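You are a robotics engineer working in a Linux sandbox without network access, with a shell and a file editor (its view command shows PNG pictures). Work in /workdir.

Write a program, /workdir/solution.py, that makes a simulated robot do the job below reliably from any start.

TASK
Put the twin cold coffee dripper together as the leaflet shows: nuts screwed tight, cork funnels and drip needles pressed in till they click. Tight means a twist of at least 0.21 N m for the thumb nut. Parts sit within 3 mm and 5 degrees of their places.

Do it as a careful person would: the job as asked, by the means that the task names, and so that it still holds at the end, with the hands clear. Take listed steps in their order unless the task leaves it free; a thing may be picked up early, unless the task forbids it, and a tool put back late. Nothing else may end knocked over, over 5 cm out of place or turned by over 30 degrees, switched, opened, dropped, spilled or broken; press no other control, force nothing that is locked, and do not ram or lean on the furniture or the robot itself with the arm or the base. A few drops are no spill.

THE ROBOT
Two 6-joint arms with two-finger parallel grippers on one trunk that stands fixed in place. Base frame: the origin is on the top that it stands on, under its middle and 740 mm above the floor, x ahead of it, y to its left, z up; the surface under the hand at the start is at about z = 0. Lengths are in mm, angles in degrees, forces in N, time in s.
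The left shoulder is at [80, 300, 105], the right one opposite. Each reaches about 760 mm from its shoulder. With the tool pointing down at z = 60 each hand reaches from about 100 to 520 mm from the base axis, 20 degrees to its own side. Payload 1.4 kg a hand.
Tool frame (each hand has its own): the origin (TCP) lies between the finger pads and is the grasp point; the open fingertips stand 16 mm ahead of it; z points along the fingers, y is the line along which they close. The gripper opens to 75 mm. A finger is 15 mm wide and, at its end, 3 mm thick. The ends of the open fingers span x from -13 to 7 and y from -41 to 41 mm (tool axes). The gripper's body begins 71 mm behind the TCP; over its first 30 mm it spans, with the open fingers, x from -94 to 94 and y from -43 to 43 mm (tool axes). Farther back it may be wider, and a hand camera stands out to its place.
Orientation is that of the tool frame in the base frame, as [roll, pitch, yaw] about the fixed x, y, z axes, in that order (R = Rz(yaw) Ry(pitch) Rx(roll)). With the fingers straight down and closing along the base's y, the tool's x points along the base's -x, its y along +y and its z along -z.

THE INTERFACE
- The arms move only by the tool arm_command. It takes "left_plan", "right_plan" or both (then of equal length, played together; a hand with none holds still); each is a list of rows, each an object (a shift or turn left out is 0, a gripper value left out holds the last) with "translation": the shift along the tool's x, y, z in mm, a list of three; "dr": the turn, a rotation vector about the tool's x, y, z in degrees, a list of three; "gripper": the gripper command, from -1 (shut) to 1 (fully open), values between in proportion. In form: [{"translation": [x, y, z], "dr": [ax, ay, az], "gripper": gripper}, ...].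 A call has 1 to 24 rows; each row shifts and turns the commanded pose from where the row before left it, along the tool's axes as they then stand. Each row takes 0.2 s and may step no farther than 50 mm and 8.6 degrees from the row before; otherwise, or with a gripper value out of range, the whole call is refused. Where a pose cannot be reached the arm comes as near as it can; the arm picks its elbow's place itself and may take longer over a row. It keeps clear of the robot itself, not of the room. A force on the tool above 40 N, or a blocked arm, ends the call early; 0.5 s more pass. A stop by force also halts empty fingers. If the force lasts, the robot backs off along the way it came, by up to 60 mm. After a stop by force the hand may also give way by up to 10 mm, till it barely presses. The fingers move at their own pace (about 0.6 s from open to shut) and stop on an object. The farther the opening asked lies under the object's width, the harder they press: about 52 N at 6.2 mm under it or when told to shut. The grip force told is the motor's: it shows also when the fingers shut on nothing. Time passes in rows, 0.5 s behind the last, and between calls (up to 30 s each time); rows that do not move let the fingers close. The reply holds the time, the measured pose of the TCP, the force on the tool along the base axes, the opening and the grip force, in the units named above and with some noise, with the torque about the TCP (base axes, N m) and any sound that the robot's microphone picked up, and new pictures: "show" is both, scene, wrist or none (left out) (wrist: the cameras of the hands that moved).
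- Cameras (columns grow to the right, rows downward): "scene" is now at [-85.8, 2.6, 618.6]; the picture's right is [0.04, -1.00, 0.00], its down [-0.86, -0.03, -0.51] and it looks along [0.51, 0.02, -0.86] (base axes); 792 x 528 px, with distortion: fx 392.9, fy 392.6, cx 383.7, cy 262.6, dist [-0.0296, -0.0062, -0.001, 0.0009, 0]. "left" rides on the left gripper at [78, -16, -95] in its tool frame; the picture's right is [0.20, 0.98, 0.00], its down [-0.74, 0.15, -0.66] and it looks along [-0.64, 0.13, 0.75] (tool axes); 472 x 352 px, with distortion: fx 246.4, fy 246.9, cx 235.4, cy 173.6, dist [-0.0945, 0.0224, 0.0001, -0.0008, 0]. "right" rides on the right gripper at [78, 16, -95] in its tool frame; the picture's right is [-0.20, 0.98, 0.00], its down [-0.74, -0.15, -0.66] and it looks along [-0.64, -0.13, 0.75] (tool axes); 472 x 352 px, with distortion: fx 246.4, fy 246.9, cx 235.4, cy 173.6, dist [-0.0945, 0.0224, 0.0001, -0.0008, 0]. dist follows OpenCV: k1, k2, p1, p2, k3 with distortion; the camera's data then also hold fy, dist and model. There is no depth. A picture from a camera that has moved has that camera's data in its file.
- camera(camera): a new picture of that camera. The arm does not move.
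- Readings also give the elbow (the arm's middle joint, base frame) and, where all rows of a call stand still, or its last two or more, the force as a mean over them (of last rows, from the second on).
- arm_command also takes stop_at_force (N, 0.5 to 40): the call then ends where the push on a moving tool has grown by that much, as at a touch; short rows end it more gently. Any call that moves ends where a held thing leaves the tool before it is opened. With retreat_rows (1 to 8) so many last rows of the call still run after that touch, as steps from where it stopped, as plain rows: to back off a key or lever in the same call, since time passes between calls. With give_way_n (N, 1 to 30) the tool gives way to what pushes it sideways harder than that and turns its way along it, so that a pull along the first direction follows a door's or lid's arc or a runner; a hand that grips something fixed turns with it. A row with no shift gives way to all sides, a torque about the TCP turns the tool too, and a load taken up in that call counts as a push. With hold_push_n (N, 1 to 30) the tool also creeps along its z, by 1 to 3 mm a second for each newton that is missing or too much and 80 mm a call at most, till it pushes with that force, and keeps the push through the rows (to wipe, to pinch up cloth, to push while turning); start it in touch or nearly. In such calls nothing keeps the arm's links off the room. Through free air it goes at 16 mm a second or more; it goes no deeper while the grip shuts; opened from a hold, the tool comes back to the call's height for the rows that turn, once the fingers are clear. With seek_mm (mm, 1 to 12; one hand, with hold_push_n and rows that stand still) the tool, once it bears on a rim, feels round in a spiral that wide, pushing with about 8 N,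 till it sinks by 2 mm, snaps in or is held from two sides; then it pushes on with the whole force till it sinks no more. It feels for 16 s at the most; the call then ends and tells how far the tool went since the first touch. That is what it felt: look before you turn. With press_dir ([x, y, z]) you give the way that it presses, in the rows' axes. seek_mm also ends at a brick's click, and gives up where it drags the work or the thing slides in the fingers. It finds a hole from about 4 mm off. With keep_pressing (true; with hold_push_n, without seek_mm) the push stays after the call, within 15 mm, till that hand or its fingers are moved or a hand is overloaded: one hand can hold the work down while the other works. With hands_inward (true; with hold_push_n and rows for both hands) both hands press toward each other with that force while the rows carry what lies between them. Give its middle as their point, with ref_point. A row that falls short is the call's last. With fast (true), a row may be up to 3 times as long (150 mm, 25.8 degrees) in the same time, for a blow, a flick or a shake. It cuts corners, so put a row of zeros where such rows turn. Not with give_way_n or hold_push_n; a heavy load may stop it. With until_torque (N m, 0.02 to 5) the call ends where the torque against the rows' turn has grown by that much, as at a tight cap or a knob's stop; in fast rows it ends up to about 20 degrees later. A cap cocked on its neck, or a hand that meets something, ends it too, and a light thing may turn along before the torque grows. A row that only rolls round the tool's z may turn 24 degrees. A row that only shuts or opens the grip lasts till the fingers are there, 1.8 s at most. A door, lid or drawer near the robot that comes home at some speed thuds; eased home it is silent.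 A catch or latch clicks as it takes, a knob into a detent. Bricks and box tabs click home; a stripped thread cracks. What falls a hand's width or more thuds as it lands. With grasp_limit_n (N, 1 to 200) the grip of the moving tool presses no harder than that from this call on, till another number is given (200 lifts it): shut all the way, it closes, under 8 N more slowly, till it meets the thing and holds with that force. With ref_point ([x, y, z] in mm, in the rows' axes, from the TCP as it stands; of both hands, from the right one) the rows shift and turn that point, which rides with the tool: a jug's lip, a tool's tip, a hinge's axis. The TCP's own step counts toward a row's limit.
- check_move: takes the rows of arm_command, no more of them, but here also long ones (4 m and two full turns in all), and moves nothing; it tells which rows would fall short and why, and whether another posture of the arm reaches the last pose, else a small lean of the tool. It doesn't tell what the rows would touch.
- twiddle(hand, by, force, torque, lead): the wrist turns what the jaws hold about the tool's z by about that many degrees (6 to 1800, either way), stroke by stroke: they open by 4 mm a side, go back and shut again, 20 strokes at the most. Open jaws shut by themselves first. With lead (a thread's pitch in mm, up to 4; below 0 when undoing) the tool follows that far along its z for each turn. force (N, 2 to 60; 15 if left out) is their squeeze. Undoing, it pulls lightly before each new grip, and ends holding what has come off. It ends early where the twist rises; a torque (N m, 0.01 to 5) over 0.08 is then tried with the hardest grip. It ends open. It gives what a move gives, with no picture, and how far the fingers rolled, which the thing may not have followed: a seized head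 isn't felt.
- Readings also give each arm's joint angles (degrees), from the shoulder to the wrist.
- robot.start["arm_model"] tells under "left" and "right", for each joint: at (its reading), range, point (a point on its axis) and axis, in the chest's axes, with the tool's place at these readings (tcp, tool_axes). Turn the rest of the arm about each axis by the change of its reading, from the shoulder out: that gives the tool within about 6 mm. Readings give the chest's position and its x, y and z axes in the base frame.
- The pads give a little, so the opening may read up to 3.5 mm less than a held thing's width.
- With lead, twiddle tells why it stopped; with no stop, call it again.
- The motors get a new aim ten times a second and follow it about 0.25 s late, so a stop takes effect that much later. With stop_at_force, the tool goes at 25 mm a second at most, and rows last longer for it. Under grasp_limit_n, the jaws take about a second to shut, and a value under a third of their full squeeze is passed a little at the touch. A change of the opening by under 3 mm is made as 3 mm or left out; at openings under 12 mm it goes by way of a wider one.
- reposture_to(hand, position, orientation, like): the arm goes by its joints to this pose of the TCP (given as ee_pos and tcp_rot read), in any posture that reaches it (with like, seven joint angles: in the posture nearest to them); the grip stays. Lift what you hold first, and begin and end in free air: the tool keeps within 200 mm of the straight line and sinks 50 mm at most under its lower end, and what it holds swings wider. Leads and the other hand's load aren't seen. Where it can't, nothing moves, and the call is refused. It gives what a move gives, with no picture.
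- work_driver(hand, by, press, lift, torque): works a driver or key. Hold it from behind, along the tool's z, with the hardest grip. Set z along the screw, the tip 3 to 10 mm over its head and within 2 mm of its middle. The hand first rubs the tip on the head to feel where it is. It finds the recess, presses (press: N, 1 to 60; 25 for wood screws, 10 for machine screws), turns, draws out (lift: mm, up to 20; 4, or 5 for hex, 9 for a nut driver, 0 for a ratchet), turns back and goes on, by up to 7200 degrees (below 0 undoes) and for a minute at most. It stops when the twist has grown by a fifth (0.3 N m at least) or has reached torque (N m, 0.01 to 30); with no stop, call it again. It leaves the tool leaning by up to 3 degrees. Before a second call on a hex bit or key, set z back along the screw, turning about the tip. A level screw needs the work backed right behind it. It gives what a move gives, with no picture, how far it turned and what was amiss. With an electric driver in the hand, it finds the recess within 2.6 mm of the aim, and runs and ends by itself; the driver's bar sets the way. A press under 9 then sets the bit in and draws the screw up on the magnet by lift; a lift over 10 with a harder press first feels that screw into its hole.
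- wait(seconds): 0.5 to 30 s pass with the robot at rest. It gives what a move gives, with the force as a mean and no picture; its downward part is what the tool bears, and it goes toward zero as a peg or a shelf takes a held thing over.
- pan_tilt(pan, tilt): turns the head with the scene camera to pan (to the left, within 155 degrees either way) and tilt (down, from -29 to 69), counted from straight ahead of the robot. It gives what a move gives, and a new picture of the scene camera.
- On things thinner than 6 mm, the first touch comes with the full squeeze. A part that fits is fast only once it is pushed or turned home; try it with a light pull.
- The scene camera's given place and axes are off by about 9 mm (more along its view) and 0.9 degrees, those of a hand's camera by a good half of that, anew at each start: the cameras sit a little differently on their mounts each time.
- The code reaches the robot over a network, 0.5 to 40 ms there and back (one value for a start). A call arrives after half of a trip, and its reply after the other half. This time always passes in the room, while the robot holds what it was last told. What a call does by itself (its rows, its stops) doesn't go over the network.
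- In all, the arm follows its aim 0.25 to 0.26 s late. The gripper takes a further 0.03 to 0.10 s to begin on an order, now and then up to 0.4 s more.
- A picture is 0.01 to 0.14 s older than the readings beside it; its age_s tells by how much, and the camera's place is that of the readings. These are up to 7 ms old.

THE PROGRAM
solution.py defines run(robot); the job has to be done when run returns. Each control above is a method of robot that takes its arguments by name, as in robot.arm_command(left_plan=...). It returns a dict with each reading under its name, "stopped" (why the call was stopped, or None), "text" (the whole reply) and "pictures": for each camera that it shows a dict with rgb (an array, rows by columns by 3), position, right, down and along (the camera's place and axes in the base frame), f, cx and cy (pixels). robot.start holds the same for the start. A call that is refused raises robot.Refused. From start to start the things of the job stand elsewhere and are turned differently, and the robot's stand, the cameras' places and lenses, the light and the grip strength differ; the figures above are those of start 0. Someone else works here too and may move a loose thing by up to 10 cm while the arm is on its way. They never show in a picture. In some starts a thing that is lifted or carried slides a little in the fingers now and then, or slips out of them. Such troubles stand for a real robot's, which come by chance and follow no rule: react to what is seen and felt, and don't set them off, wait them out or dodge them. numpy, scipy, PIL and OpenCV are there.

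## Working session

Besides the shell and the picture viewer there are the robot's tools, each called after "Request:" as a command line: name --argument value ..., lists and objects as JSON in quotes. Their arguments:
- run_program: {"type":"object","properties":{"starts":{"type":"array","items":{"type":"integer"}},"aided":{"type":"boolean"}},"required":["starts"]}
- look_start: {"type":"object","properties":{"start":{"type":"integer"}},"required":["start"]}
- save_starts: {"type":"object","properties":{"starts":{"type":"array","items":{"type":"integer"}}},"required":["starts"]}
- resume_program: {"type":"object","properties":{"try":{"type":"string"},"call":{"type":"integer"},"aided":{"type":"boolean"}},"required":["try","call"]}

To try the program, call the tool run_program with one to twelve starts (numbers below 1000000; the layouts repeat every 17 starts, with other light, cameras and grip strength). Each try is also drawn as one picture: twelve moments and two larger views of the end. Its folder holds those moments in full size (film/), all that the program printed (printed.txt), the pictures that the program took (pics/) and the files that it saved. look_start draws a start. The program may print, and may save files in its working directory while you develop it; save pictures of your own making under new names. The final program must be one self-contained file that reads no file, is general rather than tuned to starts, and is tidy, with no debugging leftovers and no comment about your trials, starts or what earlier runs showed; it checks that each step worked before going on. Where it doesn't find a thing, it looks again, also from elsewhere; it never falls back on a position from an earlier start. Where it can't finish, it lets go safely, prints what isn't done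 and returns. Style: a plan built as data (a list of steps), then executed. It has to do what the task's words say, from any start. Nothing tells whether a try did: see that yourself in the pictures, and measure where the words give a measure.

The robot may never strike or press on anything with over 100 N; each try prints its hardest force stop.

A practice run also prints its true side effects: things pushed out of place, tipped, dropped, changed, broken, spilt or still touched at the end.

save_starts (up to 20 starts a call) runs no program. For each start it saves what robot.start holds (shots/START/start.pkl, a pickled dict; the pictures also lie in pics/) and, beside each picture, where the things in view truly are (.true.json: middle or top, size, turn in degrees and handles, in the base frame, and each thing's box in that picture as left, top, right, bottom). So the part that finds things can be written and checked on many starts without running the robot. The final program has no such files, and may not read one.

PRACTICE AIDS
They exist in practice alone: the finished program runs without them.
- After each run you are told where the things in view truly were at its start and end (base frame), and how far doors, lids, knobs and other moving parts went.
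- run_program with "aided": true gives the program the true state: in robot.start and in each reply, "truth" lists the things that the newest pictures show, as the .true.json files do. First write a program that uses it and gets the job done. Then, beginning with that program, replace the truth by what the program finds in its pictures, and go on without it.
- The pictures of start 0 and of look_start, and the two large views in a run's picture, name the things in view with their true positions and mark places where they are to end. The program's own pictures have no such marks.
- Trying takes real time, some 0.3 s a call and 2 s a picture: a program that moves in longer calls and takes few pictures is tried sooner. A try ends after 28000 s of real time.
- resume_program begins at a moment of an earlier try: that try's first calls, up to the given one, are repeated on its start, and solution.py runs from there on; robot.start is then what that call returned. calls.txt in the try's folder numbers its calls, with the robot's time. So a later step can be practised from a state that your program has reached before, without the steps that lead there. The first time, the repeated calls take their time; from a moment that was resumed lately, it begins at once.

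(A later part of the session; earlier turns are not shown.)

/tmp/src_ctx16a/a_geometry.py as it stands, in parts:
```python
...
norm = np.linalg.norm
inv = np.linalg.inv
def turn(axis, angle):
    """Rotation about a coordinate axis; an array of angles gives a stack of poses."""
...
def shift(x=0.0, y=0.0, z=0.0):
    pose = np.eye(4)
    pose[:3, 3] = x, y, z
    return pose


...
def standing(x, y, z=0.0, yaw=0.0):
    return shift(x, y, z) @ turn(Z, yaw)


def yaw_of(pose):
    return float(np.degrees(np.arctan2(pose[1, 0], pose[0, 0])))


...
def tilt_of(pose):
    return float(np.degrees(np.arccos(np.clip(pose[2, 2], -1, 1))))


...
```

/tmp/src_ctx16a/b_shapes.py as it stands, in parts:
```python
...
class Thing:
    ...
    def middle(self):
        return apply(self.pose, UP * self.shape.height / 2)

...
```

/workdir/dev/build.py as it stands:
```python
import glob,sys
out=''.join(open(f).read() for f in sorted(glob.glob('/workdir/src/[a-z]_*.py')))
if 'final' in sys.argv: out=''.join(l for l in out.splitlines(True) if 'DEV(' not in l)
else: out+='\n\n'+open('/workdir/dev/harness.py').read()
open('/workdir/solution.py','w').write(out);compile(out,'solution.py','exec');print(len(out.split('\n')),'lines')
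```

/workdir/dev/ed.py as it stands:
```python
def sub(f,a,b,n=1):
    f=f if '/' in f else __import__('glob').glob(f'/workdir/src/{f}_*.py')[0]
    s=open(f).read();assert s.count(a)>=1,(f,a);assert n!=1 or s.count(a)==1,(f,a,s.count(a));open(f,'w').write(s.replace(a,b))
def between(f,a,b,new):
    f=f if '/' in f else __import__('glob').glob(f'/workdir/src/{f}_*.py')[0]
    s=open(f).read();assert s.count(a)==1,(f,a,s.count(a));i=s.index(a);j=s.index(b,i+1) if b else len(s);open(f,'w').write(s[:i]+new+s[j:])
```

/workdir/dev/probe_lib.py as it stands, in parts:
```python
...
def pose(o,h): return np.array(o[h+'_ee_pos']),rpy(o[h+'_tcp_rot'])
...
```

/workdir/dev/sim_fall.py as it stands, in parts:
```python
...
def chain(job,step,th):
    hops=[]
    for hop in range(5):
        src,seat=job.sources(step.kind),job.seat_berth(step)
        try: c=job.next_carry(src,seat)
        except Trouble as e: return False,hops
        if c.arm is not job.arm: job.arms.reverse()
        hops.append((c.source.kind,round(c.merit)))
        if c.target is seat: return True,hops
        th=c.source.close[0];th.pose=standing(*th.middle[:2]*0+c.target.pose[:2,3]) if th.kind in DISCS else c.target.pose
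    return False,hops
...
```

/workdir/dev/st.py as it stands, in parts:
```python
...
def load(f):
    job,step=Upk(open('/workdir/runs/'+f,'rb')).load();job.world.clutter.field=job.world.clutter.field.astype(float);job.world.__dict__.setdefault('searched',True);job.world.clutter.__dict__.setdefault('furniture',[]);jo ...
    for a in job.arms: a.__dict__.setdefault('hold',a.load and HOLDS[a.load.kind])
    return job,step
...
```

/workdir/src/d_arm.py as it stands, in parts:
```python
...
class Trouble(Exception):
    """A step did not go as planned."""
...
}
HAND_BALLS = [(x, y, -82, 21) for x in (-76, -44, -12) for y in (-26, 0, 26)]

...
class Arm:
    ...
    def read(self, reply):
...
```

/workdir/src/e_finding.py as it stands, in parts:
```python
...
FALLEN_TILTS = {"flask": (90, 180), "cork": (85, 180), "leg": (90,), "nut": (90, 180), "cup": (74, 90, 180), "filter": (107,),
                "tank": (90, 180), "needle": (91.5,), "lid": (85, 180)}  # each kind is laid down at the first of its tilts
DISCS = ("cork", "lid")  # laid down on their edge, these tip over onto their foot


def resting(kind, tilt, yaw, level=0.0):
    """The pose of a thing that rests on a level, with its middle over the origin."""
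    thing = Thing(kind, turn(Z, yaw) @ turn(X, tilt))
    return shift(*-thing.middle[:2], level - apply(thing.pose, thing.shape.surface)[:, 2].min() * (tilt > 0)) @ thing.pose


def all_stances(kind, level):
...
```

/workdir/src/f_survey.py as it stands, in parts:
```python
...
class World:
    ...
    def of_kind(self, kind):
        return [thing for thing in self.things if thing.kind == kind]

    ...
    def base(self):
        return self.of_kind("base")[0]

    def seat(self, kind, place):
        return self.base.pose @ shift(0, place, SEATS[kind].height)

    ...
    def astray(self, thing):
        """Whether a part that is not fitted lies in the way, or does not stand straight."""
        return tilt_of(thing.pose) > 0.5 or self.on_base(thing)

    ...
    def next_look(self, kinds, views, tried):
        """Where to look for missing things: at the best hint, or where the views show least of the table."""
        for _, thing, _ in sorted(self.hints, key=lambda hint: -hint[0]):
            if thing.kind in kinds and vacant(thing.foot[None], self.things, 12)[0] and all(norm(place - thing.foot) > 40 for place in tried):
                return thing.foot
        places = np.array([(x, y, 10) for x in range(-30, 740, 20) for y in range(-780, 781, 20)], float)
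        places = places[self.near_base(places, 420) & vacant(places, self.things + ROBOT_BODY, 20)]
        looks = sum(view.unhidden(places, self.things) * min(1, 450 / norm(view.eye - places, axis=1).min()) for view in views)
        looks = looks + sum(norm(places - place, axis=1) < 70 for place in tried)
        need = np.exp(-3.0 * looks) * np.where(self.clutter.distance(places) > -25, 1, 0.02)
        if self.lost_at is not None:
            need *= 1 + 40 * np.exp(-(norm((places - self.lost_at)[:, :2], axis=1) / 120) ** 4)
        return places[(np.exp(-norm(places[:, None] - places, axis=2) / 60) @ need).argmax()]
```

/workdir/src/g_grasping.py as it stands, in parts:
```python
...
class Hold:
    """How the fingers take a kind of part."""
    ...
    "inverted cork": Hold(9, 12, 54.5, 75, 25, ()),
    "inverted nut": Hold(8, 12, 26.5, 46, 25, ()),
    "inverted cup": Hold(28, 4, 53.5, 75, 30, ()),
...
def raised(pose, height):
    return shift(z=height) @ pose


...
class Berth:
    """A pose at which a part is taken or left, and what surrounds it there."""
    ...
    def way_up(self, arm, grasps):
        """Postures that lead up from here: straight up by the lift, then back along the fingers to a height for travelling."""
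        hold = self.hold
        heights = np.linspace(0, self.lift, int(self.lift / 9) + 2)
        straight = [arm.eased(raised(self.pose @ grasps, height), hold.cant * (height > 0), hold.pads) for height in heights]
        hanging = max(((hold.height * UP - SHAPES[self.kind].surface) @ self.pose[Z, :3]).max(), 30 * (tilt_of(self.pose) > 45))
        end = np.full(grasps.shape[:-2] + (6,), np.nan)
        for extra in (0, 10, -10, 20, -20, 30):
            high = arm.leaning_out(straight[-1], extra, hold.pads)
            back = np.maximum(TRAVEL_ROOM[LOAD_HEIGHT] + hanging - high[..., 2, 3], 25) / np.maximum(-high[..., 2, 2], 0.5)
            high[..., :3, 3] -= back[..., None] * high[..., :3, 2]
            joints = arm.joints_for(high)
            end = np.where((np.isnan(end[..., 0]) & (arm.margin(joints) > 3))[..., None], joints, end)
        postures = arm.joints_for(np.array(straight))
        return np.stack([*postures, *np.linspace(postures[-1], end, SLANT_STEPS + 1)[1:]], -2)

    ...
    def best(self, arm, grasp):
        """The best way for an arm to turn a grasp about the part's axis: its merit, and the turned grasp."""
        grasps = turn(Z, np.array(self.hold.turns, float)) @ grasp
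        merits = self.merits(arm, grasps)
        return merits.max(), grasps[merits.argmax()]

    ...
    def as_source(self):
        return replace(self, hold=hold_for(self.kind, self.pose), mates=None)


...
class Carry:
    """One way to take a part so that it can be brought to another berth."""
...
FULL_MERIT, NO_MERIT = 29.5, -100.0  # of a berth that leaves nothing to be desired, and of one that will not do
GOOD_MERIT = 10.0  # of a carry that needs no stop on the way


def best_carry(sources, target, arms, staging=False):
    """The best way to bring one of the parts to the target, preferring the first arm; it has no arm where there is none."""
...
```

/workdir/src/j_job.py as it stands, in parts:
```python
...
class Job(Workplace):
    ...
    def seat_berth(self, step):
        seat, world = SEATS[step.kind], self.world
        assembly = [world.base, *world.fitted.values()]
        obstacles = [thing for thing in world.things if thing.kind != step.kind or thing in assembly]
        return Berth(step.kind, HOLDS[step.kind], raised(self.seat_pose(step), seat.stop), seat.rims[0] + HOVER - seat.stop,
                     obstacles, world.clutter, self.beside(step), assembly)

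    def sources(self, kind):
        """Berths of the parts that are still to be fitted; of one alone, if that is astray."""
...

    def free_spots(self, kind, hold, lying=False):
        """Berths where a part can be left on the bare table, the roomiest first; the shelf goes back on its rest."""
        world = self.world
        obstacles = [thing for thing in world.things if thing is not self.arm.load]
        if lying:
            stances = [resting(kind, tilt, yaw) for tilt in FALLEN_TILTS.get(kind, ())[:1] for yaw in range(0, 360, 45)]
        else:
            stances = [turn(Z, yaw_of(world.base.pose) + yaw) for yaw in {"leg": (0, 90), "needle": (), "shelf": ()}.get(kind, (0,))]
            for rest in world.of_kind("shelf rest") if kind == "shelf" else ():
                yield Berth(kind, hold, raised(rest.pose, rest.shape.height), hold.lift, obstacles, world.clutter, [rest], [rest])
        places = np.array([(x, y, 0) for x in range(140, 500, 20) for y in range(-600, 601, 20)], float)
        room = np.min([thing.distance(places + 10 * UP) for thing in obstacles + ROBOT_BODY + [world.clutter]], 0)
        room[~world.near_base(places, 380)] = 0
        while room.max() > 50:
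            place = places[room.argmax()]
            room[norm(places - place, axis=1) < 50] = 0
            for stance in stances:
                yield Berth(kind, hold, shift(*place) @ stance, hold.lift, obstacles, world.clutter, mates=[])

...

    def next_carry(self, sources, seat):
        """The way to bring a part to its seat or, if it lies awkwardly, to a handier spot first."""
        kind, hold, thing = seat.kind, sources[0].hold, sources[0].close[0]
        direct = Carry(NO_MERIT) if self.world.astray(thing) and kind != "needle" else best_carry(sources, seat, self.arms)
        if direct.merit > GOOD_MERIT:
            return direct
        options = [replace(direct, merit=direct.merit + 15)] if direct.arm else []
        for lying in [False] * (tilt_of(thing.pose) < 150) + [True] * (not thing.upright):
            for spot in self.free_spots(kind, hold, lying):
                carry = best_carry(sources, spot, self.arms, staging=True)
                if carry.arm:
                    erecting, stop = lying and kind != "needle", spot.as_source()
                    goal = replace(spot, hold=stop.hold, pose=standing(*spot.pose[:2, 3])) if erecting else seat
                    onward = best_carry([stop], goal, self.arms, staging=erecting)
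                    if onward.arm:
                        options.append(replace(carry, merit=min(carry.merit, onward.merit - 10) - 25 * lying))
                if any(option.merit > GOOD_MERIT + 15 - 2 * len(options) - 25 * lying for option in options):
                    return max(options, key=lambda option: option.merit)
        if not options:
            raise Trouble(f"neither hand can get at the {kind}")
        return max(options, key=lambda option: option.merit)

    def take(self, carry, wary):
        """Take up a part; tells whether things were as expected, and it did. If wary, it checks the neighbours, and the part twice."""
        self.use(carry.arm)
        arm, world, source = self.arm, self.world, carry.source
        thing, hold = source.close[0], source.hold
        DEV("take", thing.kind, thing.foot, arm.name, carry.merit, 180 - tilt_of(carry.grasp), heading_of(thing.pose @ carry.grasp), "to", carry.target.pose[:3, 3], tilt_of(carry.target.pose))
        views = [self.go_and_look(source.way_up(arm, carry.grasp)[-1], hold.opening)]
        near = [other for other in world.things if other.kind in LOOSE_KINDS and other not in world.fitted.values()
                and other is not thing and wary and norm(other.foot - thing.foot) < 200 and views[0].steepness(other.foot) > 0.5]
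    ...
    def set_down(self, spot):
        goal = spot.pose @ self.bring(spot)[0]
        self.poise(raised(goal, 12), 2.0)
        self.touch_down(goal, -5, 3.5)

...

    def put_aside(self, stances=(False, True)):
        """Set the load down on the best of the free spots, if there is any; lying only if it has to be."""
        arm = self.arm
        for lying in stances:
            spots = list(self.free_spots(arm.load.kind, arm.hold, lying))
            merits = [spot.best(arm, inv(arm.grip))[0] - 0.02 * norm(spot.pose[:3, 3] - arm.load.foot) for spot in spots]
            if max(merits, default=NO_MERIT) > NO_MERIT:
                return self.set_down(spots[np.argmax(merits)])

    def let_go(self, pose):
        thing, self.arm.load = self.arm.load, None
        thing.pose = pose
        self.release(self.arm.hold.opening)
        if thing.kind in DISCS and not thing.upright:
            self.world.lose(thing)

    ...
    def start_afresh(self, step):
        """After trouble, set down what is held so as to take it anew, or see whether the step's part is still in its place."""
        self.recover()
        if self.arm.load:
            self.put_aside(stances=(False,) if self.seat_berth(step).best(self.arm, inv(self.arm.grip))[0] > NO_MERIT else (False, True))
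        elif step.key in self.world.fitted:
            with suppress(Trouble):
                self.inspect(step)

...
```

```bash
cd /workdir; export OMP_NUM_THREADS=1 OPENBLAS_NUM_THREADS=1; cat > /tmp/e1.py <<'E'
exec(open('/workdir/dev/ed.py').read())
sub('d',"HAND_BALLS = [(x, y, -82, 21) for x in (-76, -44, -12) for y in (-26, 0, 26)]","HAND_BALLS = [(x, y, z, 21) for x, z in ((-76, -62), (-76, -82), (-44, -82), (-12, -82)) for y in (-26, 0, 26)]")
sub('e','''"lid": (85, 180)}  # each kind is laid down at the first of its tilts
DISCS = ("cork", "lid")  # laid down on their edge, these tip over onto their foot
''','''"lid": (85, 180)}
TIPPING_TILTS = {"cork": (85,), "lid": (85,), "nut": (28, 104)}  # let go like this, they tip over towards standing
LYING = 45.0  # the least tilt of a part that lies


def righting_tilts(kind):
    """The tilts at which a fallen part may be left on its way to standing."""
    tilts = TIPPING_TILTS.get(kind, FALLEN_TILTS.get(kind, ())[:1])
    return tilts if min(tilts, default=LYING) < LYING else (0, *tilts)
''')
between('j',"    def free_spots(self, kind, hold, lying=False):","        places = np.array",'''    def free_spots(self, kind, hold, tilt):
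        """Berths where a part can be left on the bare table, the roomiest first; the shelf goes back on its rest."""
        world = self.world
        obstacles = [thing for thing in world.things if thing is not self.arm.load]
        if tilt:
            stances = [resting(kind, tilt, yaw) for yaw in range(0, 360, 45)]
        else:
            stances = [turn(Z, yaw_of(world.base.pose) + yaw) for yaw in {"leg": (0, 90), "needle": (), "shelf": ()}.get(kind, (0,))]
            for rest in world.of_kind("shelf rest") if kind == "shelf" else ():
                yield Berth(kind, hold, raised(rest.pose, rest.shape.height), hold.lift, obstacles, world.clutter, [rest], [rest])
''')
between('j',"    def next_carry(self, sources, seat):","    def take(self",'''    def next_carry(self, sources, seat):
        """The way to bring a part to its seat or, if it lies awkwardly, to a handier spot first."""
        kind, hold, thing = seat.kind, sources[0].hold, sources[0].close[0]
        direct = Carry(NO_MERIT) if self.world.astray(thing) and kind != "needle" else best_carry(sources, seat, self.arms)
        if direct.merit > GOOD_MERIT:
            return direct
        options = [replace(direct, merit=direct.merit + DETOUR)] if direct.arm else []
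        tilts = (0,) if thing.upright else [tilt for tilt in righting_tilts(kind) if tilt_of(thing.pose) - tilt < MOST_TURN]
        for tilt, spot in ((tilt, spot) for tilt in tilts for spot in self.free_spots(kind, hold, tilt)):
            carry, cost = best_carry(sources, spot, self.arms, staging=True), 25 * (tilt > LYING)
            onward = self.onward_carry(spot, seat) if carry.arm else carry
            if onward.arm:
                options.append(replace(carry, merit=min(carry.merit, onward.merit - 10) - cost))
            if any(option.merit > GOOD_MERIT + DETOUR - cost - 2 * len(options) for option in options):  # ever less choosy
                break
        if not options:
            raise Trouble(f"neither hand can get at the {kind}")
        return max(options, key=lambda option: option.merit)

    def onward_carry(self, spot, seat):
        """The carry that would have to follow, were a part left at a spot."""
        tilt, stood = tilt_of(spot.pose), standing(*spot.pose[:2, 3], 0, yaw_of(spot.pose))
        stop = (replace(spot, pose=stood) if 0 < tilt < LYING else spot).as_source()
        if tilt < LYING or spot.kind == "needle":
            return best_carry([stop], seat, self.arms)
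        risen = stood @ resting(spot.kind, righting_tilts(spot.kind)[0], 0)
        return best_carry([stop], replace(spot, hold=stop.hold, pose=risen), self.arms, staging=True)

''')
between('j',"    def put_aside(self, stances","    def let_go",'''    def put_aside(self, upright=False):
        """Set the load down on the best of the free spots, if there is any; lying only if it has to be, and may."""
        arm = self.arm
        for tilt in (0,) if upright else dict.fromkeys((0, *righting_tilts(arm.load.kind))):
            spots = list(self.free_spots(arm.load.kind, arm.hold, tilt))
            merits = [spot.best(arm, inv(arm.grip))[0] - 0.02 * norm(spot.pose[:3, 3] - arm.load.foot) for spot in spots]
            if max(merits, default=NO_MERIT) > NO_MERIT:
                return self.set_down(spots[np.argmax(merits)])

''')
sub('j',"if thing.kind in DISCS and not thing.upright:","if any(abs(tilt_of(pose) - tilt) < 5 for tilt in TIPPING_TILTS.get(thing.kind, ())):")
sub('j',"self.put_aside(stances=(False,) if self.seat_berth(step).best(self.arm, inv(self.arm.grip))[0] > NO_MERIT else (False, True))",
"self.put_aside(upright=self.seat_berth(step).best(self.arm, inv(self.arm.grip))[0] > NO_MERIT)")
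sub('g','''GOOD_MERIT = 10.0  # of a carry that needs no stop on the way
''','''GOOD_MERIT, DETOUR = 10.0, 15.0  # the merit of a carry that needs no stop on the way, and what such a stop costs
MOST_TURN = 115.0  # by which one carry can right a part
''')
sub('g',"30 * (tilt_of(self.pose) > 45))","30 * (tilt_of(self.pose) > LYING))")
sub('g','"inverted nut": Hold(8, 12,','"inverted nut": Hold(6.5, 12,')
sub('/workdir/dev/sim_fall.py',"th.pose=standing(*th.middle[:2]*0+c.target.pose[:2,3]) if th.kind in DISCS else c.target.pose",
"t=tilt_of(c.target.pose);th.pose=standing(*c.target.pose[:2,3]) if th.kind in ('cork','lid') or t<45 else shift(*c.target.pose[:2,3])@resting('nut',90,yaw_of(c.target.pose)) if th.kind=='nut' else c.target.pose")
E
python3 /tmp/e1.py; grep -n "DISCS\|free_spots" src/* dev/harness.py; python3 dev/build.py; A="058_start57 058_start58 058_start59 058_start60 058_start61 058_start62 058_start63 058_start64 058_start65"; B="058_start66 060_start67 060_start68 060_start69 060_start71 060_start72 060_start73 052_start36";  (python3 dev/sim_plan3.py $A > /tmp/p1.txt & python3 dev/sim_plan3.py $B > /tmp/p2.txt; wait); cat /tmp/p1.txt /tmp/p2.txt > /tmp/plan_after.txt; python3 - <<'E'
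for a,b in zip(open('/tmp/plan_before.txt'),open('/tmp/plan_after.txt')):
    a,b=a.split(),b.split();print(a[0],[(x,y) for x,y in zip(a[2:],b[2:]) if x!=y] if len(a)==len(b) else (a,b))
E
(T=1 python3 dev/sim_fall.py 12 nut lid > /tmp/o1.txt & T=0 python3 dev/sim_fall.py 12 nut > /tmp/o2.txt; T=1 python3 dev/sim_fall.py 8 cork tank >> /tmp/o2.txt; wait); cat /tmp/o1.txt /tmp/o2.txt
```

```text
src/j_job.py:62:    def free_spots(self, kind, hold, tilt):
src/j_job.py:139:        for tilt, spot in ((tilt, spot) for tilt in tilts for spot in self.free_spots(kind, hold, tilt)):
src/j_job.py:254:            spots = list(self.free_spots(arm.load.kind, arm.hold, tilt))
2648 lines
57 [('fl:49/38', 'fl:44/45'), ('le:55/14', 'le:53/22'), ('ta:55/35', 'ta:55/42'), ('ta:26/56', 'ta:20/56')]
58 [('fl:56/22', 'fl:54/22'), ('le:54/14', 'le:52/22'), ('cu:56/28', 'cu:58/28'), ('cu:58/28', 'cu:55/28'), ('fi:48/35', 'fi:46/35'), ('ta:50/42', 'ta:49/42')]
59 [('le:52/18', 'le:51/18'), ('li:48/42', 'li:46/42')]
60 [('fl:57/15', 'fl:59/15'), ('fl:59/15', 'fl:55/15')]
61 [('le:52/18', 'le:51/18'), ('li:43/45', 'li:36/45')]
62 [('fl:58/15', 'fl:57/15')]
63 [('le:55/18', 'le:54/18')]
64 [('ta:51/42', 'ta:48/42')]
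65 [('fl:53/30', 'fl:49/38'), ('le:54/14', 'le:53/18'), ('cu:58/28', 'cu:56/28'), ('cu:51/28', 'cu:48/42'), ('ta:44/42', 'ta:45/50')]
66 [('fl:51/30', 'fl:49/30'), ('nu:46/16', 'nu:45/16'), ('cu:56/28', 'cu:54/28'), ('fi:54/35', 'fi:52/35'), ('li:51/42', 'li:49/42')]
67 [('fl:50/22', 'fl:51/45'), ('cu:55/28', 'cu:54/28'), ('li:51/42', 'li:50/42')]
68 [('fl:55/15', 'fl:54/15'), ('co:55/10', 'co:54/10'), ('cu:48/35', 'cu:44/35'), ('ta:24/56', 'ta:17/42')]
69 [('le:52/18', 'le:50/18'), ('ta:53/35', 'ta:52/35')]
71 [('fl:52/38', 'fl:49/38'), ('ta:51/35', 'ta:49/35')]
72 [('co:57/10', 'co:54/10'), ('le:54/18', 'le:53/18'), ('fi:12/50', 'fi:11/56')]
73 [('le:54/14', 'le:54/18'), ('nu:52/22', 'nu:49/22'), ('ta:53/35', 'ta:51/35')]
36 [('fl:21/52', 'fl:13/45'), ('fi:49/35', 'fi:48/35')]
  052_start27 [443. 174.   8.] [(8, 'base'), (41, 'leg')] [] 1
  052_start32 [187. 187.   8.] [(5, 'shelf rest'), (78, 'arm foot')] [] 5
nut 0.8333333333333334 111
  052_start28 [ 346. -342.    8.] [(76, 'needle rack'), (132, 'base')] [] 10
lid 0.9166666666666666 101
  052_start35 [109. 261.  13.] [(1, 'arm foot'), (120, 'shelf rest')] [] 1
  052_start31 [116. 334.  13.] [(1, 'arm foot'), (85, 'shelf rest')] [] 1
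  047_start25 [ 79. 187.  13.] [(2, 'arm foot'), (123, 'shelf rest')] [] 1
nut 0.75 112
  052_start34 [ 405. -213.    8.] [(15, 'cup'), (24, 'base')] [] 1
cork 0.875 44
tank 1.0 83
```

```bash
cd /workdir; export OMP_NUM_THREADS=1 OPENBLAS_NUM_THREADS=1; cat > /tmp/e1.py <<'E'
exec(open('/workdir/dev/ed.py').read())
between('e','def righting_tilts(kind):','def resting(','''def righting_tilts(kind):
    """The tilts at which a fallen part may be left on its way to standing, the nearest to that first."""
    fallen = FALLEN_TILTS.get(kind, ())
    tilts = TIPPING_TILTS.get(kind, fallen[:1]) + (180,) * (180 in fallen)
    return tilts if min(tilts, default=LYING) < LYING else (0, *tilts)


''')
sub('j',"for yaw in range(0, 360, 45)]","for yaw in range(0, 360 if tilt < 180 else 1, 45)]")
sub('j',"tilts = (0,) if thing.upright else [tilt for tilt in righting_tilts(kind) if tilt_of(thing.pose) - tilt < MOST_TURN]",
"tilts = (0,) if thing.upright else [tilt for tilt in righting_tilts(kind) if -45 < tilt_of(thing.pose) - tilt < MOST_TURN]")
sub('j',"        risen = stood @ resting(spot.kind, righting_tilts(spot.kind)[0], 0)\n",
"        risen = stood @ resting(spot.kind, max(less for less in righting_tilts(spot.kind) if less < tilt - 1), 0)\n")
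sub('/workdir/dev/sim_fall.py',"th.pose=standing(*c.target.pose[:2,3]) if th.kind","th.pose=c.target.pose if t>170 else standing(*c.target.pose[:2,3]) if th.kind")
E
python3 /tmp/e1.py; python3 dev/build.py; (T=1 python3 dev/sim_fall.py 12 nut > /tmp/o1.txt &  T=1 python3 dev/sim_fall.py 12 lid > /tmp/o2.txt; T=1 python3 dev/sim_fall.py 8 cork >> /tmp/o2.txt; wait); cat /tmp/o1.txt /tmp/o2.txt; cat dev/harness.py | head -120
```

```text
2649 lines
nut 1.0 174
lid 1.0 182
cork 1.0 85
import pickle,time,sys,os,traceback
np.set_printoptions(precision=2,suppress=True,linewidth=250)
NAMES={'coffee flask':'flask','cork funnel':'cork','dripper leg':'leg','dripper shelf':'shelf','thumb nut':'nut','grounds cup':'cup','mesh filter':'filter','water tank':'tank','drip needle':'needle','tank lid':'lid'}
class Log:
    def __init__(s,r,n=0): s.r=r; s.start=r.start; s.Refused=r.Refused; s.f=open('log.txt','w'); s.n=n; s.k=0; s.t0=time.time(); s.truth=[]; s.clock=0; s.y0=0
    def __getattr__(s,n):
        def f(**k):
            t=time.time()
            try: o=getattr(s.r,n)(**k)
            except s.r.Refused as e: s.say('  REFUSED',n,e);raise
            s.n+=1;s.clock=o.get('clock',s.clock)
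            if o.get('pictures'): s.truth=o.get('truth',[])
            h='left' if 'left_plan' in k or k.get('hand')=='left' or k.get('camera')=='left' else 'right'
            extra={a:b for a,b in o.items() if not a.startswith(('left_','right_','chest','head','text','truth','pictures','clock','left joints','right joints')) and b is not None}
            s.say(f"  #{s.n} {n} {h} t={o.get('clock')} real={time.time()-t:.1f} rows={len(k.get(h+'_plan',[]))} F={o.get(h+'_contact_force')} w={o.get(h+'_grip_width')} {extra or ''}")
            return o
        return f
    def say(s,*a): print(*[round(x,2) if isinstance(x,float) else x for x in a],file=s.f,flush=True)
def draw(view,things,others=None,S=2,col=(0,255,0),img=None):
    if img is None: img=cv2.resize(view.rgb,None,fx=S,fy=S,interpolation=cv2.INTER_CUBIC)
    for t in things:
        P,_=view.visible_edges(t,things if others is None else others,5)
        for u in view.project(P): cv2.circle(img,tuple(np.round(((u+.5)*S-.5)*8).astype(int)),7,col,-1,cv2.LINE_AA,3)
    return img
class Pk(pickle.Pickler):
    def persistent_id(s,o):
        if o is LOG: return ('log',)
        if isinstance(o,type) and globals().get(o.__name__) is o and o.__module__==Thing.__module__: return ('cls',o.__name__)
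        if isinstance(o,Shape):
            for k,v in SHAPES.items():
                if v is o: return ('shape',k)
        if isinstance(o,View): return ('none',)
class Upk(pickle.Unpickler):
    def persistent_load(s,p): return LOG if p[0]=='log' else globals()[p[1]] if p[0]=='cls' else SHAPES[p[1]] if p[0]=='shape' else None
def DEV(tag,*a):
    if tag=='view':
        name,view,things,others=a;LOG.k+=1;f=f'v{LOG.k:03d}_{name}.jpg';cv2.imwrite(f,np.ascontiguousarray(draw(view,things,others)[...,::-1]),[1,88]);LOG.say('   pic',f)
    elif tag=='truth':
        arm,th=a;c=[t for t in LOG.truth if NAMES.get(t['name'])==th.kind];mid=apply(th.pose,[0,0,th.shape.height/2])
        if c:
            t=min(c,key=lambda t:norm(np.array(t['centre'])-mid));LOG.say('   truth',th.kind,t['centre'],t['foot_top_z'],'tilt',t['tilt'],'yaw',t['yaw'],'| believed-true',mid[:2]-t['centre'][:2],round(th.foot[2]-t['foot_top_z'][0],1),'tilt',round(tilt_of(th.pose),1))
    elif tag=='stack':
        job,step,label=a
        if step.kind=='needle':
            arm=job.arm;LOG.camera(camera=arm.name);p=job.seat_pose(step)[:2,3]
            LOG.say('STACK',step.place,label,round(heading_of(arm.tool())),apply(arm.tool(),HOLDS['needle'].pads).round(2).tolist(),[(NAMES[t['name']],t['centre'],t['tilt']) for t in LOG.truth if NAMES.get(t['name']) in('needle','tank','cup') and norm(np.array(t['centre'][:2])-p)<25])
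    elif tag=='world':
        LOG.y0=a[0].world.base.foot[1]
        for t in a[0].world.things: LOG.say('   thing',t.kind,t.foot,round(yaw_of(t.pose),1))
        for x in a[0].arms: LOG.say('   errors',x.name,x.errors)
    elif tag=='step':
        job,step=a;f=f'state_{LOG.n}.pkl';c=job.world.clutter;c.field=c.field.astype(np.float16);Pk(open(f,'wb')).dump((job,step));c.field=c.field.astype(float)
        LOG.say('STEP',str(step),f,'sim',LOG.clock,'real',round(time.time()-LOG.t0))
    else: LOG.say(tag,*a)
_run=run
def run(robot):
    global LOG
    conf=eval(open('/workdir/dev/conf.txt').read());LOG=Log(robot)
    try:
        if isinstance(conf.get('resume'),list):
            clock=lambda f:float([l for l in open('/workdir/runs/'+f.split('/')[0]+'/log.txt') if l.startswith('STEP') and f.split('/')[1] in l][0].split()[-3])
            conf['resume']=min(conf['resume'],key=lambda f:abs(clock(f)-robot.start['clock']))
        if conf.get('resume'):
            LOG.n=int(conf['resume'].split('_')[-1][:-4]);job,step=Upk(open('/workdir/runs/'+conf['resume'],'rb')).load();job.world.clutter.field=job.world.clutter.field.astype(float);job.world.clutter.__dict__.setdefault('furniture',[]);job.__dict__.setdefault('slides',[]);job.world.__dict__.setdefault('lost_kinds',set());job.world.__dict__.setdefault('surveyed',{t.kind:t.pose for t in job.world.first_seen});job.world.hints=[]
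            for a in job.arms: a.__dict__.setdefault('hold',a.load and HOLDS[a.load.kind])
            plan=build_plan();plan=plan[plan.index(step):][:conf.get('steps',99)]
            if conf.get('exp'): exec(open('/workdir/dev/'+conf['exp']).read(),dict(globals(),job=job,step=step))
            else:
                for st in plan: job.attempt(st)
                job.withdraw()
        else:
            if conf.get('steps'):
                full=build_plan();globals()['build_plan']=lambda:full[:conf['steps']]
            LOG.say('cwd',os.getcwd());dice=np.random.default_rng(int(abs(robot.start['left_ee_pos'][0])*10+abs(robot.start['right_ee_pos'][2])*1e4))
            if dice.random()<conf.get('inspect',0):
                old=Job.seems_seated;Job.seems_seated=lambda *a:old(*a) and False
            if conf.get('drop'):
                todo=[k for k in conf['drop'] if dice.random()<conf.get('share',1)];send=Arm.send
                def dropping(self,aims,openings,show='none',**o):
                    if self.load and not openings and len(aims)>7 and self.load.kind in todo and dice.random()<0.4:
                        todo.remove(self.load.kind);k=int(dice.integers(4,len(aims)))
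                        send(self,aims[:k],{k-3:min(self.opening+7,75)});send(self,[self.aim]*3,{0:0});LOG.say('NOTE dropped',self.load.kind,self.load.foot,self.reply.get('heard'))
                        raise Trouble('dropped for practice')
                    return send(self,aims,openings,show,**o)
                Arm.send=dropping
            if conf.get('exp'):
                job=Job(LOG);job.survey();exec(open('/workdir/dev/'+conf['exp']).read(),dict(globals(),job=job,conf=conf,dice=dice))
            else: _run(LOG)
    except Exception: LOG.say('CRASH',traceback.format_exc());print('CRASH',traceback.format_exc()[-300:])
    if not conf.get('resume'): LOG.pan_tilt(pan=float(np.degrees(np.arctan2(LOG.y0,450))),tilt=48.)
    LOG.say('FINAL',[(NAMES.get(t['name'],t['name']),t['centre'],t['tilt']) for t in LOG.truth])
    LOG.say('END sim',LOG.clock,'real',round(time.time()-LOG.t0),'cpu',round(time.process_time()),'rss',__import__('resource').getrusage(0).ru_maxrss//1024)
```

```bash
cd /workdir; echo "{'resume':['060_start74/state_271.pkl','060_start74/state_221.pkl'],'steps':1}" > dev/conf.txt
```

```text
(no output)
```

Request:
resume_program --try "060_start74" --call 221 --aided true

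```text
start 74: the program ran to its end; ended at 558 s after 40 calls; force stops 0; side effects: none; picture: runs/062_start74/film.png
truly, at the start (base frame, mm): dripper shelf middle [245.0, -230.0, 17.0], turned -90.0 degrees; dripper leg middle [490.0, -180.0, 76.0], turned -90.0 degrees; coffee flask middle [292.0, 150.0, 36.0], turned -19.0 degrees; grounds cup middle [287.0, 54.0, 34.0], turned 3.0 degrees; mesh filter middle [122.0, -179.0, 30.0], turned -45.0 degrees; water tank middle [461.0, 97.0, 48.0], turned 34.0 degrees; tank lid middle [436.0, -18.0, 8.0], turned 61.0 degrees; dripper leg middle [490.0, -280.0, 76.0], turned -90.0 degrees; coffee flask middle [103.0, -520.0, 36.0], turned 21.0 degrees; grounds cup middle [463.0, -528.0, 34.0], turned 37.0 degrees; mesh filter middle [488.0, -447.0, 30.0], turned 82.0 degrees; water tank middle [633.0, -538.0, 48.0], turned -132.0 degrees; tank lid middle [487.0, -371.0, 8.0], turned 97.0 degrees; cork funnel middle [145.0, 115.0, 8.0], turned -126.0 degrees; thumb nut middle [157.0, -28.0, 8.0], turned 179.0 degrees; drip needle middle [230.0, -417.0, 52.0], turned 90.0 degrees
truly, at the end (base frame, mm): dripper shelf middle [371.0, -231.0, 131.0], turned -89.0 degrees; dripper leg middle [370.0, -346.0, 80.0], turned -90.0 degrees; coffee flask middle [371.0, -280.0, 55.0], turned -56.0 degrees; grounds cup middle [287.0, 54.0, 34.0], turned 3.0 degrees; mesh filter middle [122.0, -179.0, 30.0], turned -45.0 degrees; water tank middle [461.0, 97.0, 48.0], turned 34.0 degrees; tank lid middle [436.0, -18.0, 8.0], turned 61.0 degrees; dripper leg middle [370.0, -115.0, 80.0], turned -91.0 degrees; coffee flask middle [371.0, -180.0, 55.0], turned 121.0 degrees; grounds cup middle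 [463.0, -528.0, 34.0], turned 37.0 degrees; mesh filter middle [488.0, -447.0, 30.0], turned 82.0 degrees; water tank middle [633.0, -538.0, 48.0], turned -132.0 degrees; tank lid middle [487.0, -371.0, 8.0], turned 97.0 degrees; cork funnel middle [371.0, -180.0, 92.0], turned 174.0 degrees; thumb nut middle [371.0, -346.0, 144.0], turned 98.0 degrees; drip needle middle [230.0, -417.0, 52.0], turned 90.0 degrees
```

```bash
cd /workdir; grep -v "^  #\|pic v" runs/062_start74/log.txt | cut -c1-200
```

```text
STEP fit the right nut state_221.pkl sim 0 real 0
take nut [  69.81 -112.37    0.  ] right 48.49 22.0 140.0 to [ 367.4  -340.53  142.  ] 0.0
route 1 [ 71.01 -28.11 125.02  72.58 -21.13 -69.32]
review nut [  69.81 -112.37    0.  ] [-0.5  -2.77  0.  ] 0.57
review nut [  69.3  -115.14    0.  ] [ 0.15 -0.85  0.  ] 0.33
way up 0.0 [79.46  1.25] [128.59   1.31]
pinpoint [-0.86  0.59 -1.11]
   truth nut [74.0, -119.0, 8.0] [0.0, 16.0] tilt 180 yaw -109.0 | believed-true [-5.56  4.45] -1.1 tilt 0.0
settle [ 0.3  -0.88  1.11] [1.6, -1.1, 7.9]
gripped 26.6 [ 0.18  0.18  1.28 -0.11  0.11  0.5 ]
inhand [-1.7   0.08  1.98 -0.01 -2.69 -0.  ] 29.84 [-1.98  0.23  1.98 -0.06  3.59 -0.  ] 31.93
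   truth nut [97.0, -143.0, 104.0] [96.0, 113.0] tilt 179 yaw -109.0 | believed-true [-3.99  4.41] -0.9 tilt 1.2
bring 29.47 -9.75
route 1 [-8.01 -4.13 89.37 70.05  0.44 -0.31]
inhand [ 2.05 -0.29 -0.9  -0.05 -2.74 -0.01] 33.09 [ 1.58 -0.08 -0.02  0.05 -5.87  0.  ] 31.9
   truth nut [360.0, -340.0, 195.0] [186.0, 203.0] tilt 179 yaw 102.0 | believed-true [-4.31  2.88] -3.2 tilt 0.3
inhand [ 2.07 -0.29 -0.9  -0.05 -2.75 -0.01] 32.04 [-1.64  0.11  1.91  0.01 -4.38 -0.  ] 30.95
   truth nut [372.0, -342.0, 175.0] [167.0, 184.0] tilt 179 yaw 102.0 | believed-true [-4.57  2.8 ] -3.8 tilt 0.5
locate [ 0.99 -1.52  0.05 -0.04  0.24  0.13] 0.78 {('shelf', 0.0): array([-0.7 , -0.96])}
goal [0. 0. 0.] [ 0.68 -2.3   0.05 -0.04  0.24  0.32]
poise [ 0.42  0.79 -0.03]
lower [ 0.57  0.84 12.16 -0.1  -0.09  0.36] 10 12.5
shove 3.0 11.87
lower [-0.12  1.07 11.28 -0.29 -0.86  0.42] 4 9.0
inhand [ 1.92 -0.1  -0.94  0.   -2.4  -0.  ] 30.57 [-0.12  0.03  0.91 -0.02 -4.57 -0.  ] 30.43
   truth nut [372.0, -345.0, 170.0] [162.0, 178.0] tilt 179 yaw 101.0 | believed-true [-4.28  2.64] -4.2 tilt 0.1
locate [ 0.65 -1.41 -0.71 -0.07 -0.07  0.1 ] 0.79 {('shelf', 0.0): array([ 0.6 , -1.45])}
goal [-1.03  0.54  0.  ] [ 1.85 -2.81 -0.7  -0.07 -0.07  0.29]
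poise [ 0.62  0.83 -0.38]
poise [ 0.4  -0.41 -1.58]
shove 3.0 12.84
lower [ 0.1  -1.03 12.36 -0.05 -0.38 -0.07] 10 12.5
shove 3.0 12.57
lower [ 0.02 -0.73 12.08 -0.25 -1.25 -0.01] 4 9.0
inhand [-0.15  0.14  0.99 -0.03 -3.22 -0.  ] 26.23 [-1.74  0.12  1.97 -0.01 -4.15 -0.  ] 26.12
   truth nut [372.0, -347.0, 170.0] [161.0, 178.0] tilt 179 yaw 98.0 | believed-true [-4.56  3.51] -3.1 tilt 0.1
locate [ 0.61 -1.26  0.21 -0.03  0.33  0.16] 0.79 {('shelf', 0.0): array([-0.39, -0.93])}
goal [ 0.17 -1.13  0.  ] [ 0.82 -2.53  0.2  -0.02  0.33  0.4 ]
poise [-0.27 -0.55 -0.09]
lower [ 0.28 -1.1  11.88 -0.03 -0.29 -0.28] 10 12.5
shove 3.0 11.51
lower [-0.58 -0.48 11.4  -0.3  -1.05 -0.06] 4 9.0
inhand [ 1.72 -0.11 -0.06 -0.06 -3.18 -0.01] 26.0 [-1.65  0.06  1.97 -0.04 -4.24 -0.  ] 25.43
   truth nut [372.0, -348.0, 170.0] [162.0, 178.0] tilt 180 yaw 98.0 | believed-true [-4.25  3.06] -3.8 tilt 0.5
locate [ 0.85 -1.53  0.06  0.03  0.29  0.19] 0.81 {('shelf', 0.0): array([-0.41, -0.88])}
goal [1.48 1.1  0.  ] [ 0.78 -2.59  0.05  0.03  0.29  0.4 ]
poise [ 0.21 -1.52 -0.06]
poise [ 0.41 -0.89  0.45]
poise [ 0.04 -0.1  -1.03]
lower [-0.16 -0.18 12.35 -0.07 -0.05  0.12] 10 12.5
shove 3.0 12.07
lower [-0.59 -0.21 11.28 -0.16 -0.73 -0.08] 4 9.0
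inhand [-0.02  0.02  1.   -0.04 -3.13 -0.  ] 30.44 [ 0.03 -0.01  0.99 -0.03 -4.49 -0.  ] 28.59
   truth nut [373.0, -347.0, 171.0] [163.0, 179.0] tilt 179 yaw 98.0 | believed-true [-4.61  4.41] -4.3 tilt 0.3
locate [ 0.52 -0.85 -1.02  0.03 -0.07  0.2 ] 0.82 {('shelf', 0.0): array([ 0.6 , -1.32])}
goal [-2.76 -0.28  0.  ] [ 1.66 -2.35 -1.02  0.03 -0.07  0.44]
poise [ 0.02  0.27 -3.4 ]
lower [ 0.4   0.28  7.99  0.07  0.78 -0.18] 10 12.5
lower [ 0.02  0.55  1.5   0.08  0.88 -0.18] 4 9.0
locate [ 1.03 -0.05  0.35 -0.07  0.31  0.3 ] 0.84 {('shelf', 0.0): array([-0.29, -1.01])}
VERIFY fit the right nut [ 0.74 -1.18 -8.58  4.78  2.54  0.  ] 0.33 0.5
   truth nut [371.0, -346.0, 144.0] [136.0, 152.0] tilt 180 yaw 98.0 | believed-true [-3.6   5.47] 6.0 tilt 0.0
route 2 [-135.   20.   55.   75.    0.    0.]
FINAL [('shelf', [371.0, -231.0, 131.0], 0), ('leg', [370.0, -346.0, 80.0], 0), ('flask', [371.0, -280.0, 55.0], 0), ('cup', [287.0, 54.0, 34.0], 0), ('filter', [122.0, -179.0, 30.0], 0), ('tank', [46
END sim 557.8 real 139 cpu 7 rss 144
```

```bash
cd /workdir; cat dev/flip_data.py dev/flip_eval.py; grep -h "^way up" -A3 runs/05[6-9]_*/log.txt runs/06*/log.txt | grep "way up\|truth" | cut -c1-110 | paste - - | cut -c1-170
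```

```text
exec(open('/workdir/dev/st.py').read())
out=[]
for run in sorted(sum([glob.glob(f'/workdir/runs/{p}*') for p in sys.argv[1:]],[])):
    run=run.split('/')[-1];L=open(f'/workdir/runs/{run}/log.txt').read().splitlines();state=None
    for i,l in enumerate(L):
        if l.startswith('STEP'): state=l.split()[-5]
        if l.startswith('take') and l.split()[1] in('nut','cork','lid','flask','cup','tank'):
            kind=l.split()[1];seg=[]
            for x in L[i+1:i+30]:
                if x.startswith(('take','settle','TROUBLE')): break
                seg.append(x)
            pics=[x.split()[1] for x in seg if x.startswith('   pic')];pp=[x for x in seg if x.startswith('pinpoint')]
            if len(pics)!=2 or not pp: continue
            rv=nums([x for x in seg if x.startswith('review '+kind)][-1]) if any(x.startswith('review '+kind) for x in seg) else None
            if rv is None or abs(rv[2])>3: continue
            tr=[x for x in seg if 'truth' in x];tilt=None
            if tr and norm(nums(tr[0])[-4:-2])<30: tilt=nums(tr[0])[5]
            out.append((run,state,kind,pics,rv[:3]+rv[3:6],tilt))
pickle.dump(out,open('/workdir/dev/flip.pkl','wb'));print(len(out))
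exec(open('/workdir/dev/st.py').read())
import collections
D=pickle.load(open('/workdir/dev/flip.pkl','rb'));R=collections.defaultdict(list)
for run,state,kind,pics,foot,tilt in D:
    if kind not in sys.argv[1:]: continue
    job,_=load(run+'/'+state)
    try: views=[view_of(run,j,job,HOLDS[kind].opening) for j in pics]
    except Exception as e: continue
    others=[t for t in job.world.things if norm(t.foot[:2]-foot[:2])>15 and not(t.kind==kind and t not in job.world.fitted.values())]
    r=[]
    for pose in (shift(*foot),shift(*foot)@shift(z=SHAPES[kind].height)@turn(X,180)):
        t=Thing(kind,pose).close_up();vs=[v.suited_to(kind) for v in views]
        align(vs,[t],others,shift(*t.middle),[3,3,1.2,0,0,0],(4,3,2,1.5),search=True)
        r.append((sum(v.support(t,others) for v in vs),np.mean([v.bears_out(t,others) for v in vs]),sum(closed_end(v,t) for v in vs) if t.shape.clear else 0))
    R[kind].append((round(r[1][0]-r[0][0]),round(r[0][0]),round(r[0][1],2),round(r[1][1],2),round(r[0][2],2),run,pics[1],tilt))
for k,v in R.items():
    v.sort();print(k,len(v),'median',v[len(v)//2][:5])
    for x in v[-8:]: print('   ',*x)
way up 0.0 [105.53   0.74] [249.8    1.13]	way up 180.0 [110.85   0.62] [74.3   0.52]
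way up 0.0 [174.63   1.5 ] [144.68   0.67]	   truth tank [486.0, 71.0, 48.0] [0.0, 95.0] tilt 0 yaw 2.0 | believed-true [-5.32  9.99] -0.2 tilt 0.0
way up 0.0 [127.2    1.77] [140.7    0.86]	   truth cork [432.0, -190.0, 8.0] [0.0, 16.0] tilt 0 yaw -128.0 | believed-true [-0.5   5.25] -1.4 tilt 0.0
way up 0.0 [76.48  0.54] [183.77   0.89]	way up 180.0 [128.2    0.79] [85.03  0.79]
   truth tank [380.0, -248.0, 48.0] [0.0, 95.0] tilt 180 yaw 88.0 | believed-true [2.31 3.7 ] 95.8 tilt 180.0	way up 0.0 [165.04   1.31] [196.24   0.64]
   truth tank [381.0, 279.0, 48.0] [0.0, 95.0] tilt 0 yaw -99.0 | believed-true [3.6  8.68] -0.2 tilt 0.0	way up 0.0 [185.5   1.5] [115.06   0.52]
   truth lid [344.0, 602.0, 8.0] [0.0, 16.0] tilt 0 yaw -48.0 | believed-true [-4.    0.98] -0.4 tilt 0.0	way up 0.0 [34.2  0.4] [97.28  0.56]
way up 180.0 [37.77  0.26] [16.58  0.29]	   truth flask [377.0, -550.0, 36.0] [0.0, 72.0] tilt 180 yaw -39.0 | believed-true [-2.08  6.13] 77.2 tilt 18
way up 0.0 [86.35  0.47] [104.5   0.5]	   truth flask [277.0, -556.0, 36.0] [0.0, 72.0] tilt 0 yaw -158.0 | believed-true [-2.96  7.98] -1.0 tilt 0.0
way up 0.0 [83.96  0.44] [182.01   0.82]	way up 180.0 [60.94  0.35] [50.47  0.43]
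   truth flask [303.0, 239.0, 36.0] [0.0, 72.0] tilt 180 yaw 45.0 | believed-true [6.9 9.7] 72.4 tilt 180.0	way up 0.0 [98.13  0.58] [96.21  0.47]
   truth flask [345.0, 208.0, 36.0] [0.0, 72.0] tilt 0 yaw -42.0 | believed-true [-0.85  8.52] -1.8 tilt 0.0	way up 0.0 [54.43  0.35] [117.9    0.62]
way up 180.0 [31.34  0.33] [37.9   0.37]	   truth flask [456.0, -152.0, 36.0] [0.0, 72.0] tilt 180 yaw -145.0 | believed-true [5.89 9.53] 75.1 tilt 180
way up 0.0 [107.37   0.59] [90.45  0.4 ]	   truth flask [318.0, 294.0, 36.0] [0.0, 72.0] tilt 0 yaw -165.0 | believed-true [2.76 6.47] -1.1 tilt 0.0
way up 0.0 [43.1   0.34] [112.28   0.54]	way up 180.0 [74.31  0.43] [73.03  0.52]
way up 0.0 [76.73  0.57] [85.04  0.55]	   truth flask [146.0, -61.0, 36.0] [0.0, 72.0] tilt 0 yaw 29.0 | believed-true [-1.33 -1.54] 1.3 tilt 0.0
way up 0.0 [75.97  1.67] [64.5   0.76]	   truth nut [215.0, -52.0, 8.0] [0.0, 16.0] tilt 0 yaw -178.0 | believed-true [11.35 34.76] -0.3 tilt 0.0
way up 0.0 [93.51  1.45] [82.91  0.71]	   truth nut [212.0, -56.0, 8.0] [0.0, 16.0] tilt 0 yaw -177.0 | believed-true [-4.94 10.92] 0.1 tilt 0.0
way up 0.0 [67.48  0.35] [53.77  0.36]	   truth flask [320.0, -175.0, 36.0] [0.0, 72.0] tilt 0 yaw -175.0 | believed-true [ 4.37 -0.76] -0.6 tilt 0.0
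way up 0.0 [104.39   0.58] [73.19  0.46]	   truth flask [420.0, 396.0, 36.0] [0.0, 72.0] tilt 0 yaw -152.0 | believed-true [5.9  0.48] 0.5 tilt 0.0
way up 0.0 [158.77   1.68] [95.49  0.5 ]	   truth cork [19.0, 137.0, 8.0] [0.0, 16.0] tilt 0 yaw -39.0 | believed-true [-7.22 -5.94] 1.6 tilt 0.0
way up 0.0 [85.21  0.66] [73.21  0.43]	   truth flask [412.0, -221.0, 36.0] [0.0, 72.0] tilt 0 yaw -106.0 | believed-true [ 3.92 10.08] -1.2 tilt 0.0
way up 0.0 [97.13  0.59] [104.2    0.47]	   truth flask [279.0, 182.0, 36.0] [0.0, 72.0] tilt 0 yaw 114.0 | believed-true [0.21 7.81] -1.8 tilt 0.0
way up 0.0 [65.99  0.48] [52.13  0.37]	   truth flask [191.0, 646.0, 36.0] [0.0, 72.0] tilt 0 yaw -82.0 | believed-true [-3.15 -0.92] -0.9 tilt 0.0
way up 0.0 [70.4   0.55] [74.76  0.47]	   truth flask [130.0, 35.0, 36.0] [0.0, 72.0] tilt 0 yaw -40.0 | believed-true [-0.96 -2.02] 1.1 tilt 0.0
way up 0.0 [172.25   1.21] [71.27  0.42]	   truth cup [421.0, 526.0, 34.0] [0.0, 68.0] tilt 0 yaw -170.0 | believed-true [-2.57  0.57] -1.1 tilt 0.0
way up 0.0 [170.92   1.12] [88.77  0.45]	   truth cup [136.0, 177.0, 34.0] [0.0, 68.0] tilt 0 yaw 80.0 | believed-true [ 1.24 -1.61] 0.8 tilt 0.0
way up 0.0 [104.26   0.66] [90.91  0.44]	   truth flask [220.0, 346.0, 36.0] [0.0, 72.0] tilt 0 yaw -37.0 | believed-true [-0.55 -2.9 ] -0.8 tilt 0.0
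way up 0.0 [130.02   0.7 ] [99.39  0.44]	   truth flask [54.0, 100.0, 36.0] [0.0, 72.0] tilt 0 yaw 1.0 | believed-true [-0.3  -3.09] 0.5 tilt 0.0
way up 0.0 [79.94  0.91] [59.48  0.48]	   truth nut [370.0, 385.0, 144.0] [136.0, 152.0] tilt 0 yaw -128.0 | believed-true [-229.01 -114.17] -134.5 t
way up 0.0 [82.4   0.88] [71.23  0.57]	   truth nut [370.0, 385.0, 144.0] [136.0, 152.0] tilt 0 yaw -128.0 | believed-true [-225.65 -114.54] -135.5 t
way up 0.0 [54.32  0.36] [36.   0.3]	   truth flask [317.0, -381.0, 36.0] [0.0, 72.0] tilt 0 yaw -81.0 | believed-true [-4.   -2.98] -0.3 tilt 0.0
way up 0.0 [90.55  1.55] [96.47  0.67]	   truth nut [199.0, 304.0, 8.0] [0.0, 16.0] tilt 0 yaw 66.0 | believed-true [5.89 3.74] -0.3 tilt 0.0
way up 0.0 [92.71  1.56] [82.61  0.73]	   truth nut [370.0, 185.0, 144.0] [136.0, 152.0] tilt 0 yaw -63.0 | believed-true [-172.29   77.52] -137.6 ti
way up 0.0 [86.75  1.45] [80.02  0.79]	   truth nut [370.0, 35.0, 144.0] [136.0, 152.0] tilt 0 yaw -174.0 | believed-true [-19.39 114.55] -137.1 tilt
way up 0.0 [93.3   1.56] [99.66  0.7 ]	   truth nut [74.0, -119.0, 8.0] [0.0, 16.0] tilt 180 yaw -109.0 | believed-true [152.33  95.73] 0.1 tilt 0.0
way up 0.0 [74.64  1.18] [121.7    1.24]	way up 180.0 [102.89   1.26] [73.2   1.55]
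   truth nut [74.0, -119.0, 8.0] [0.0, 16.0] tilt 180 yaw -109.0 | believed-true [-5.86  1.39] 13.9 tilt 180.0	way up 180.0 [103.38   1.1 ] [76.01  1.34]
   truth nut [74.0, -119.0, 8.0] [0.0, 16.0] tilt 180 yaw -109.0 | believed-true [-6.14  0.96] 14.5 tilt 180.0	way up 180.0 [100.29   1.4 ] [73.16  1.82]
   truth nut [74.0, -119.0, 8.0] [0.0, 16.0] tilt 180 yaw -109.0 | believed-true [-6.12  1.43] 14.7 tilt 180.0	way up 0.0 [78.16  1.23] [118.87   1.34]
way up 180.0 [107.56   1.26] [77.33  1.49]	   truth nut [77.0, -648.0, 8.0] [0.0, 16.0] tilt 180 yaw -31.0 | believed-true [-3.78  1.41] 15.8 tilt 180.0
way up 180.0 [106.69   1.15] [76.36  1.48]	   truth nut [77.0, -648.0, 8.0] [0.0, 16.0] tilt 180 yaw -31.0 | believed-true [-3.65  1.7 ] 15.5 tilt 180.0
way up 180.0 [113.3    1.33] [76.41  1.52]	   truth nut [77.0, -648.0, 8.0] [0.0, 16.0] tilt 180 yaw -31.0 | believed-true [-3.86  1.15] 15.2 tilt 180.0
way up 180.0 [114.68   1.14] [76.9   1.24]	   truth nut [77.0, -648.0, 8.0] [0.0, 16.0] tilt 180 yaw -31.0 | believed-true [-3.72  1.44] 15.6 tilt 180.0
way up 180.0 [114.44   1.4 ] [76.03  1.62]	   truth nut [77.0, -648.0, 8.0] [0.0, 16.0] tilt 180 yaw -31.0 | believed-true [-3.84  1.88] 16.0 tilt 180.0
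way up 0.0 [79.46  1.25] [128.59   1.31]	   truth nut [74.0, -119.0, 8.0] [0.0, 16.0] tilt 180 yaw -109.0 | believed-true [-5.56  4.45] -1.1 tilt 0.0
```

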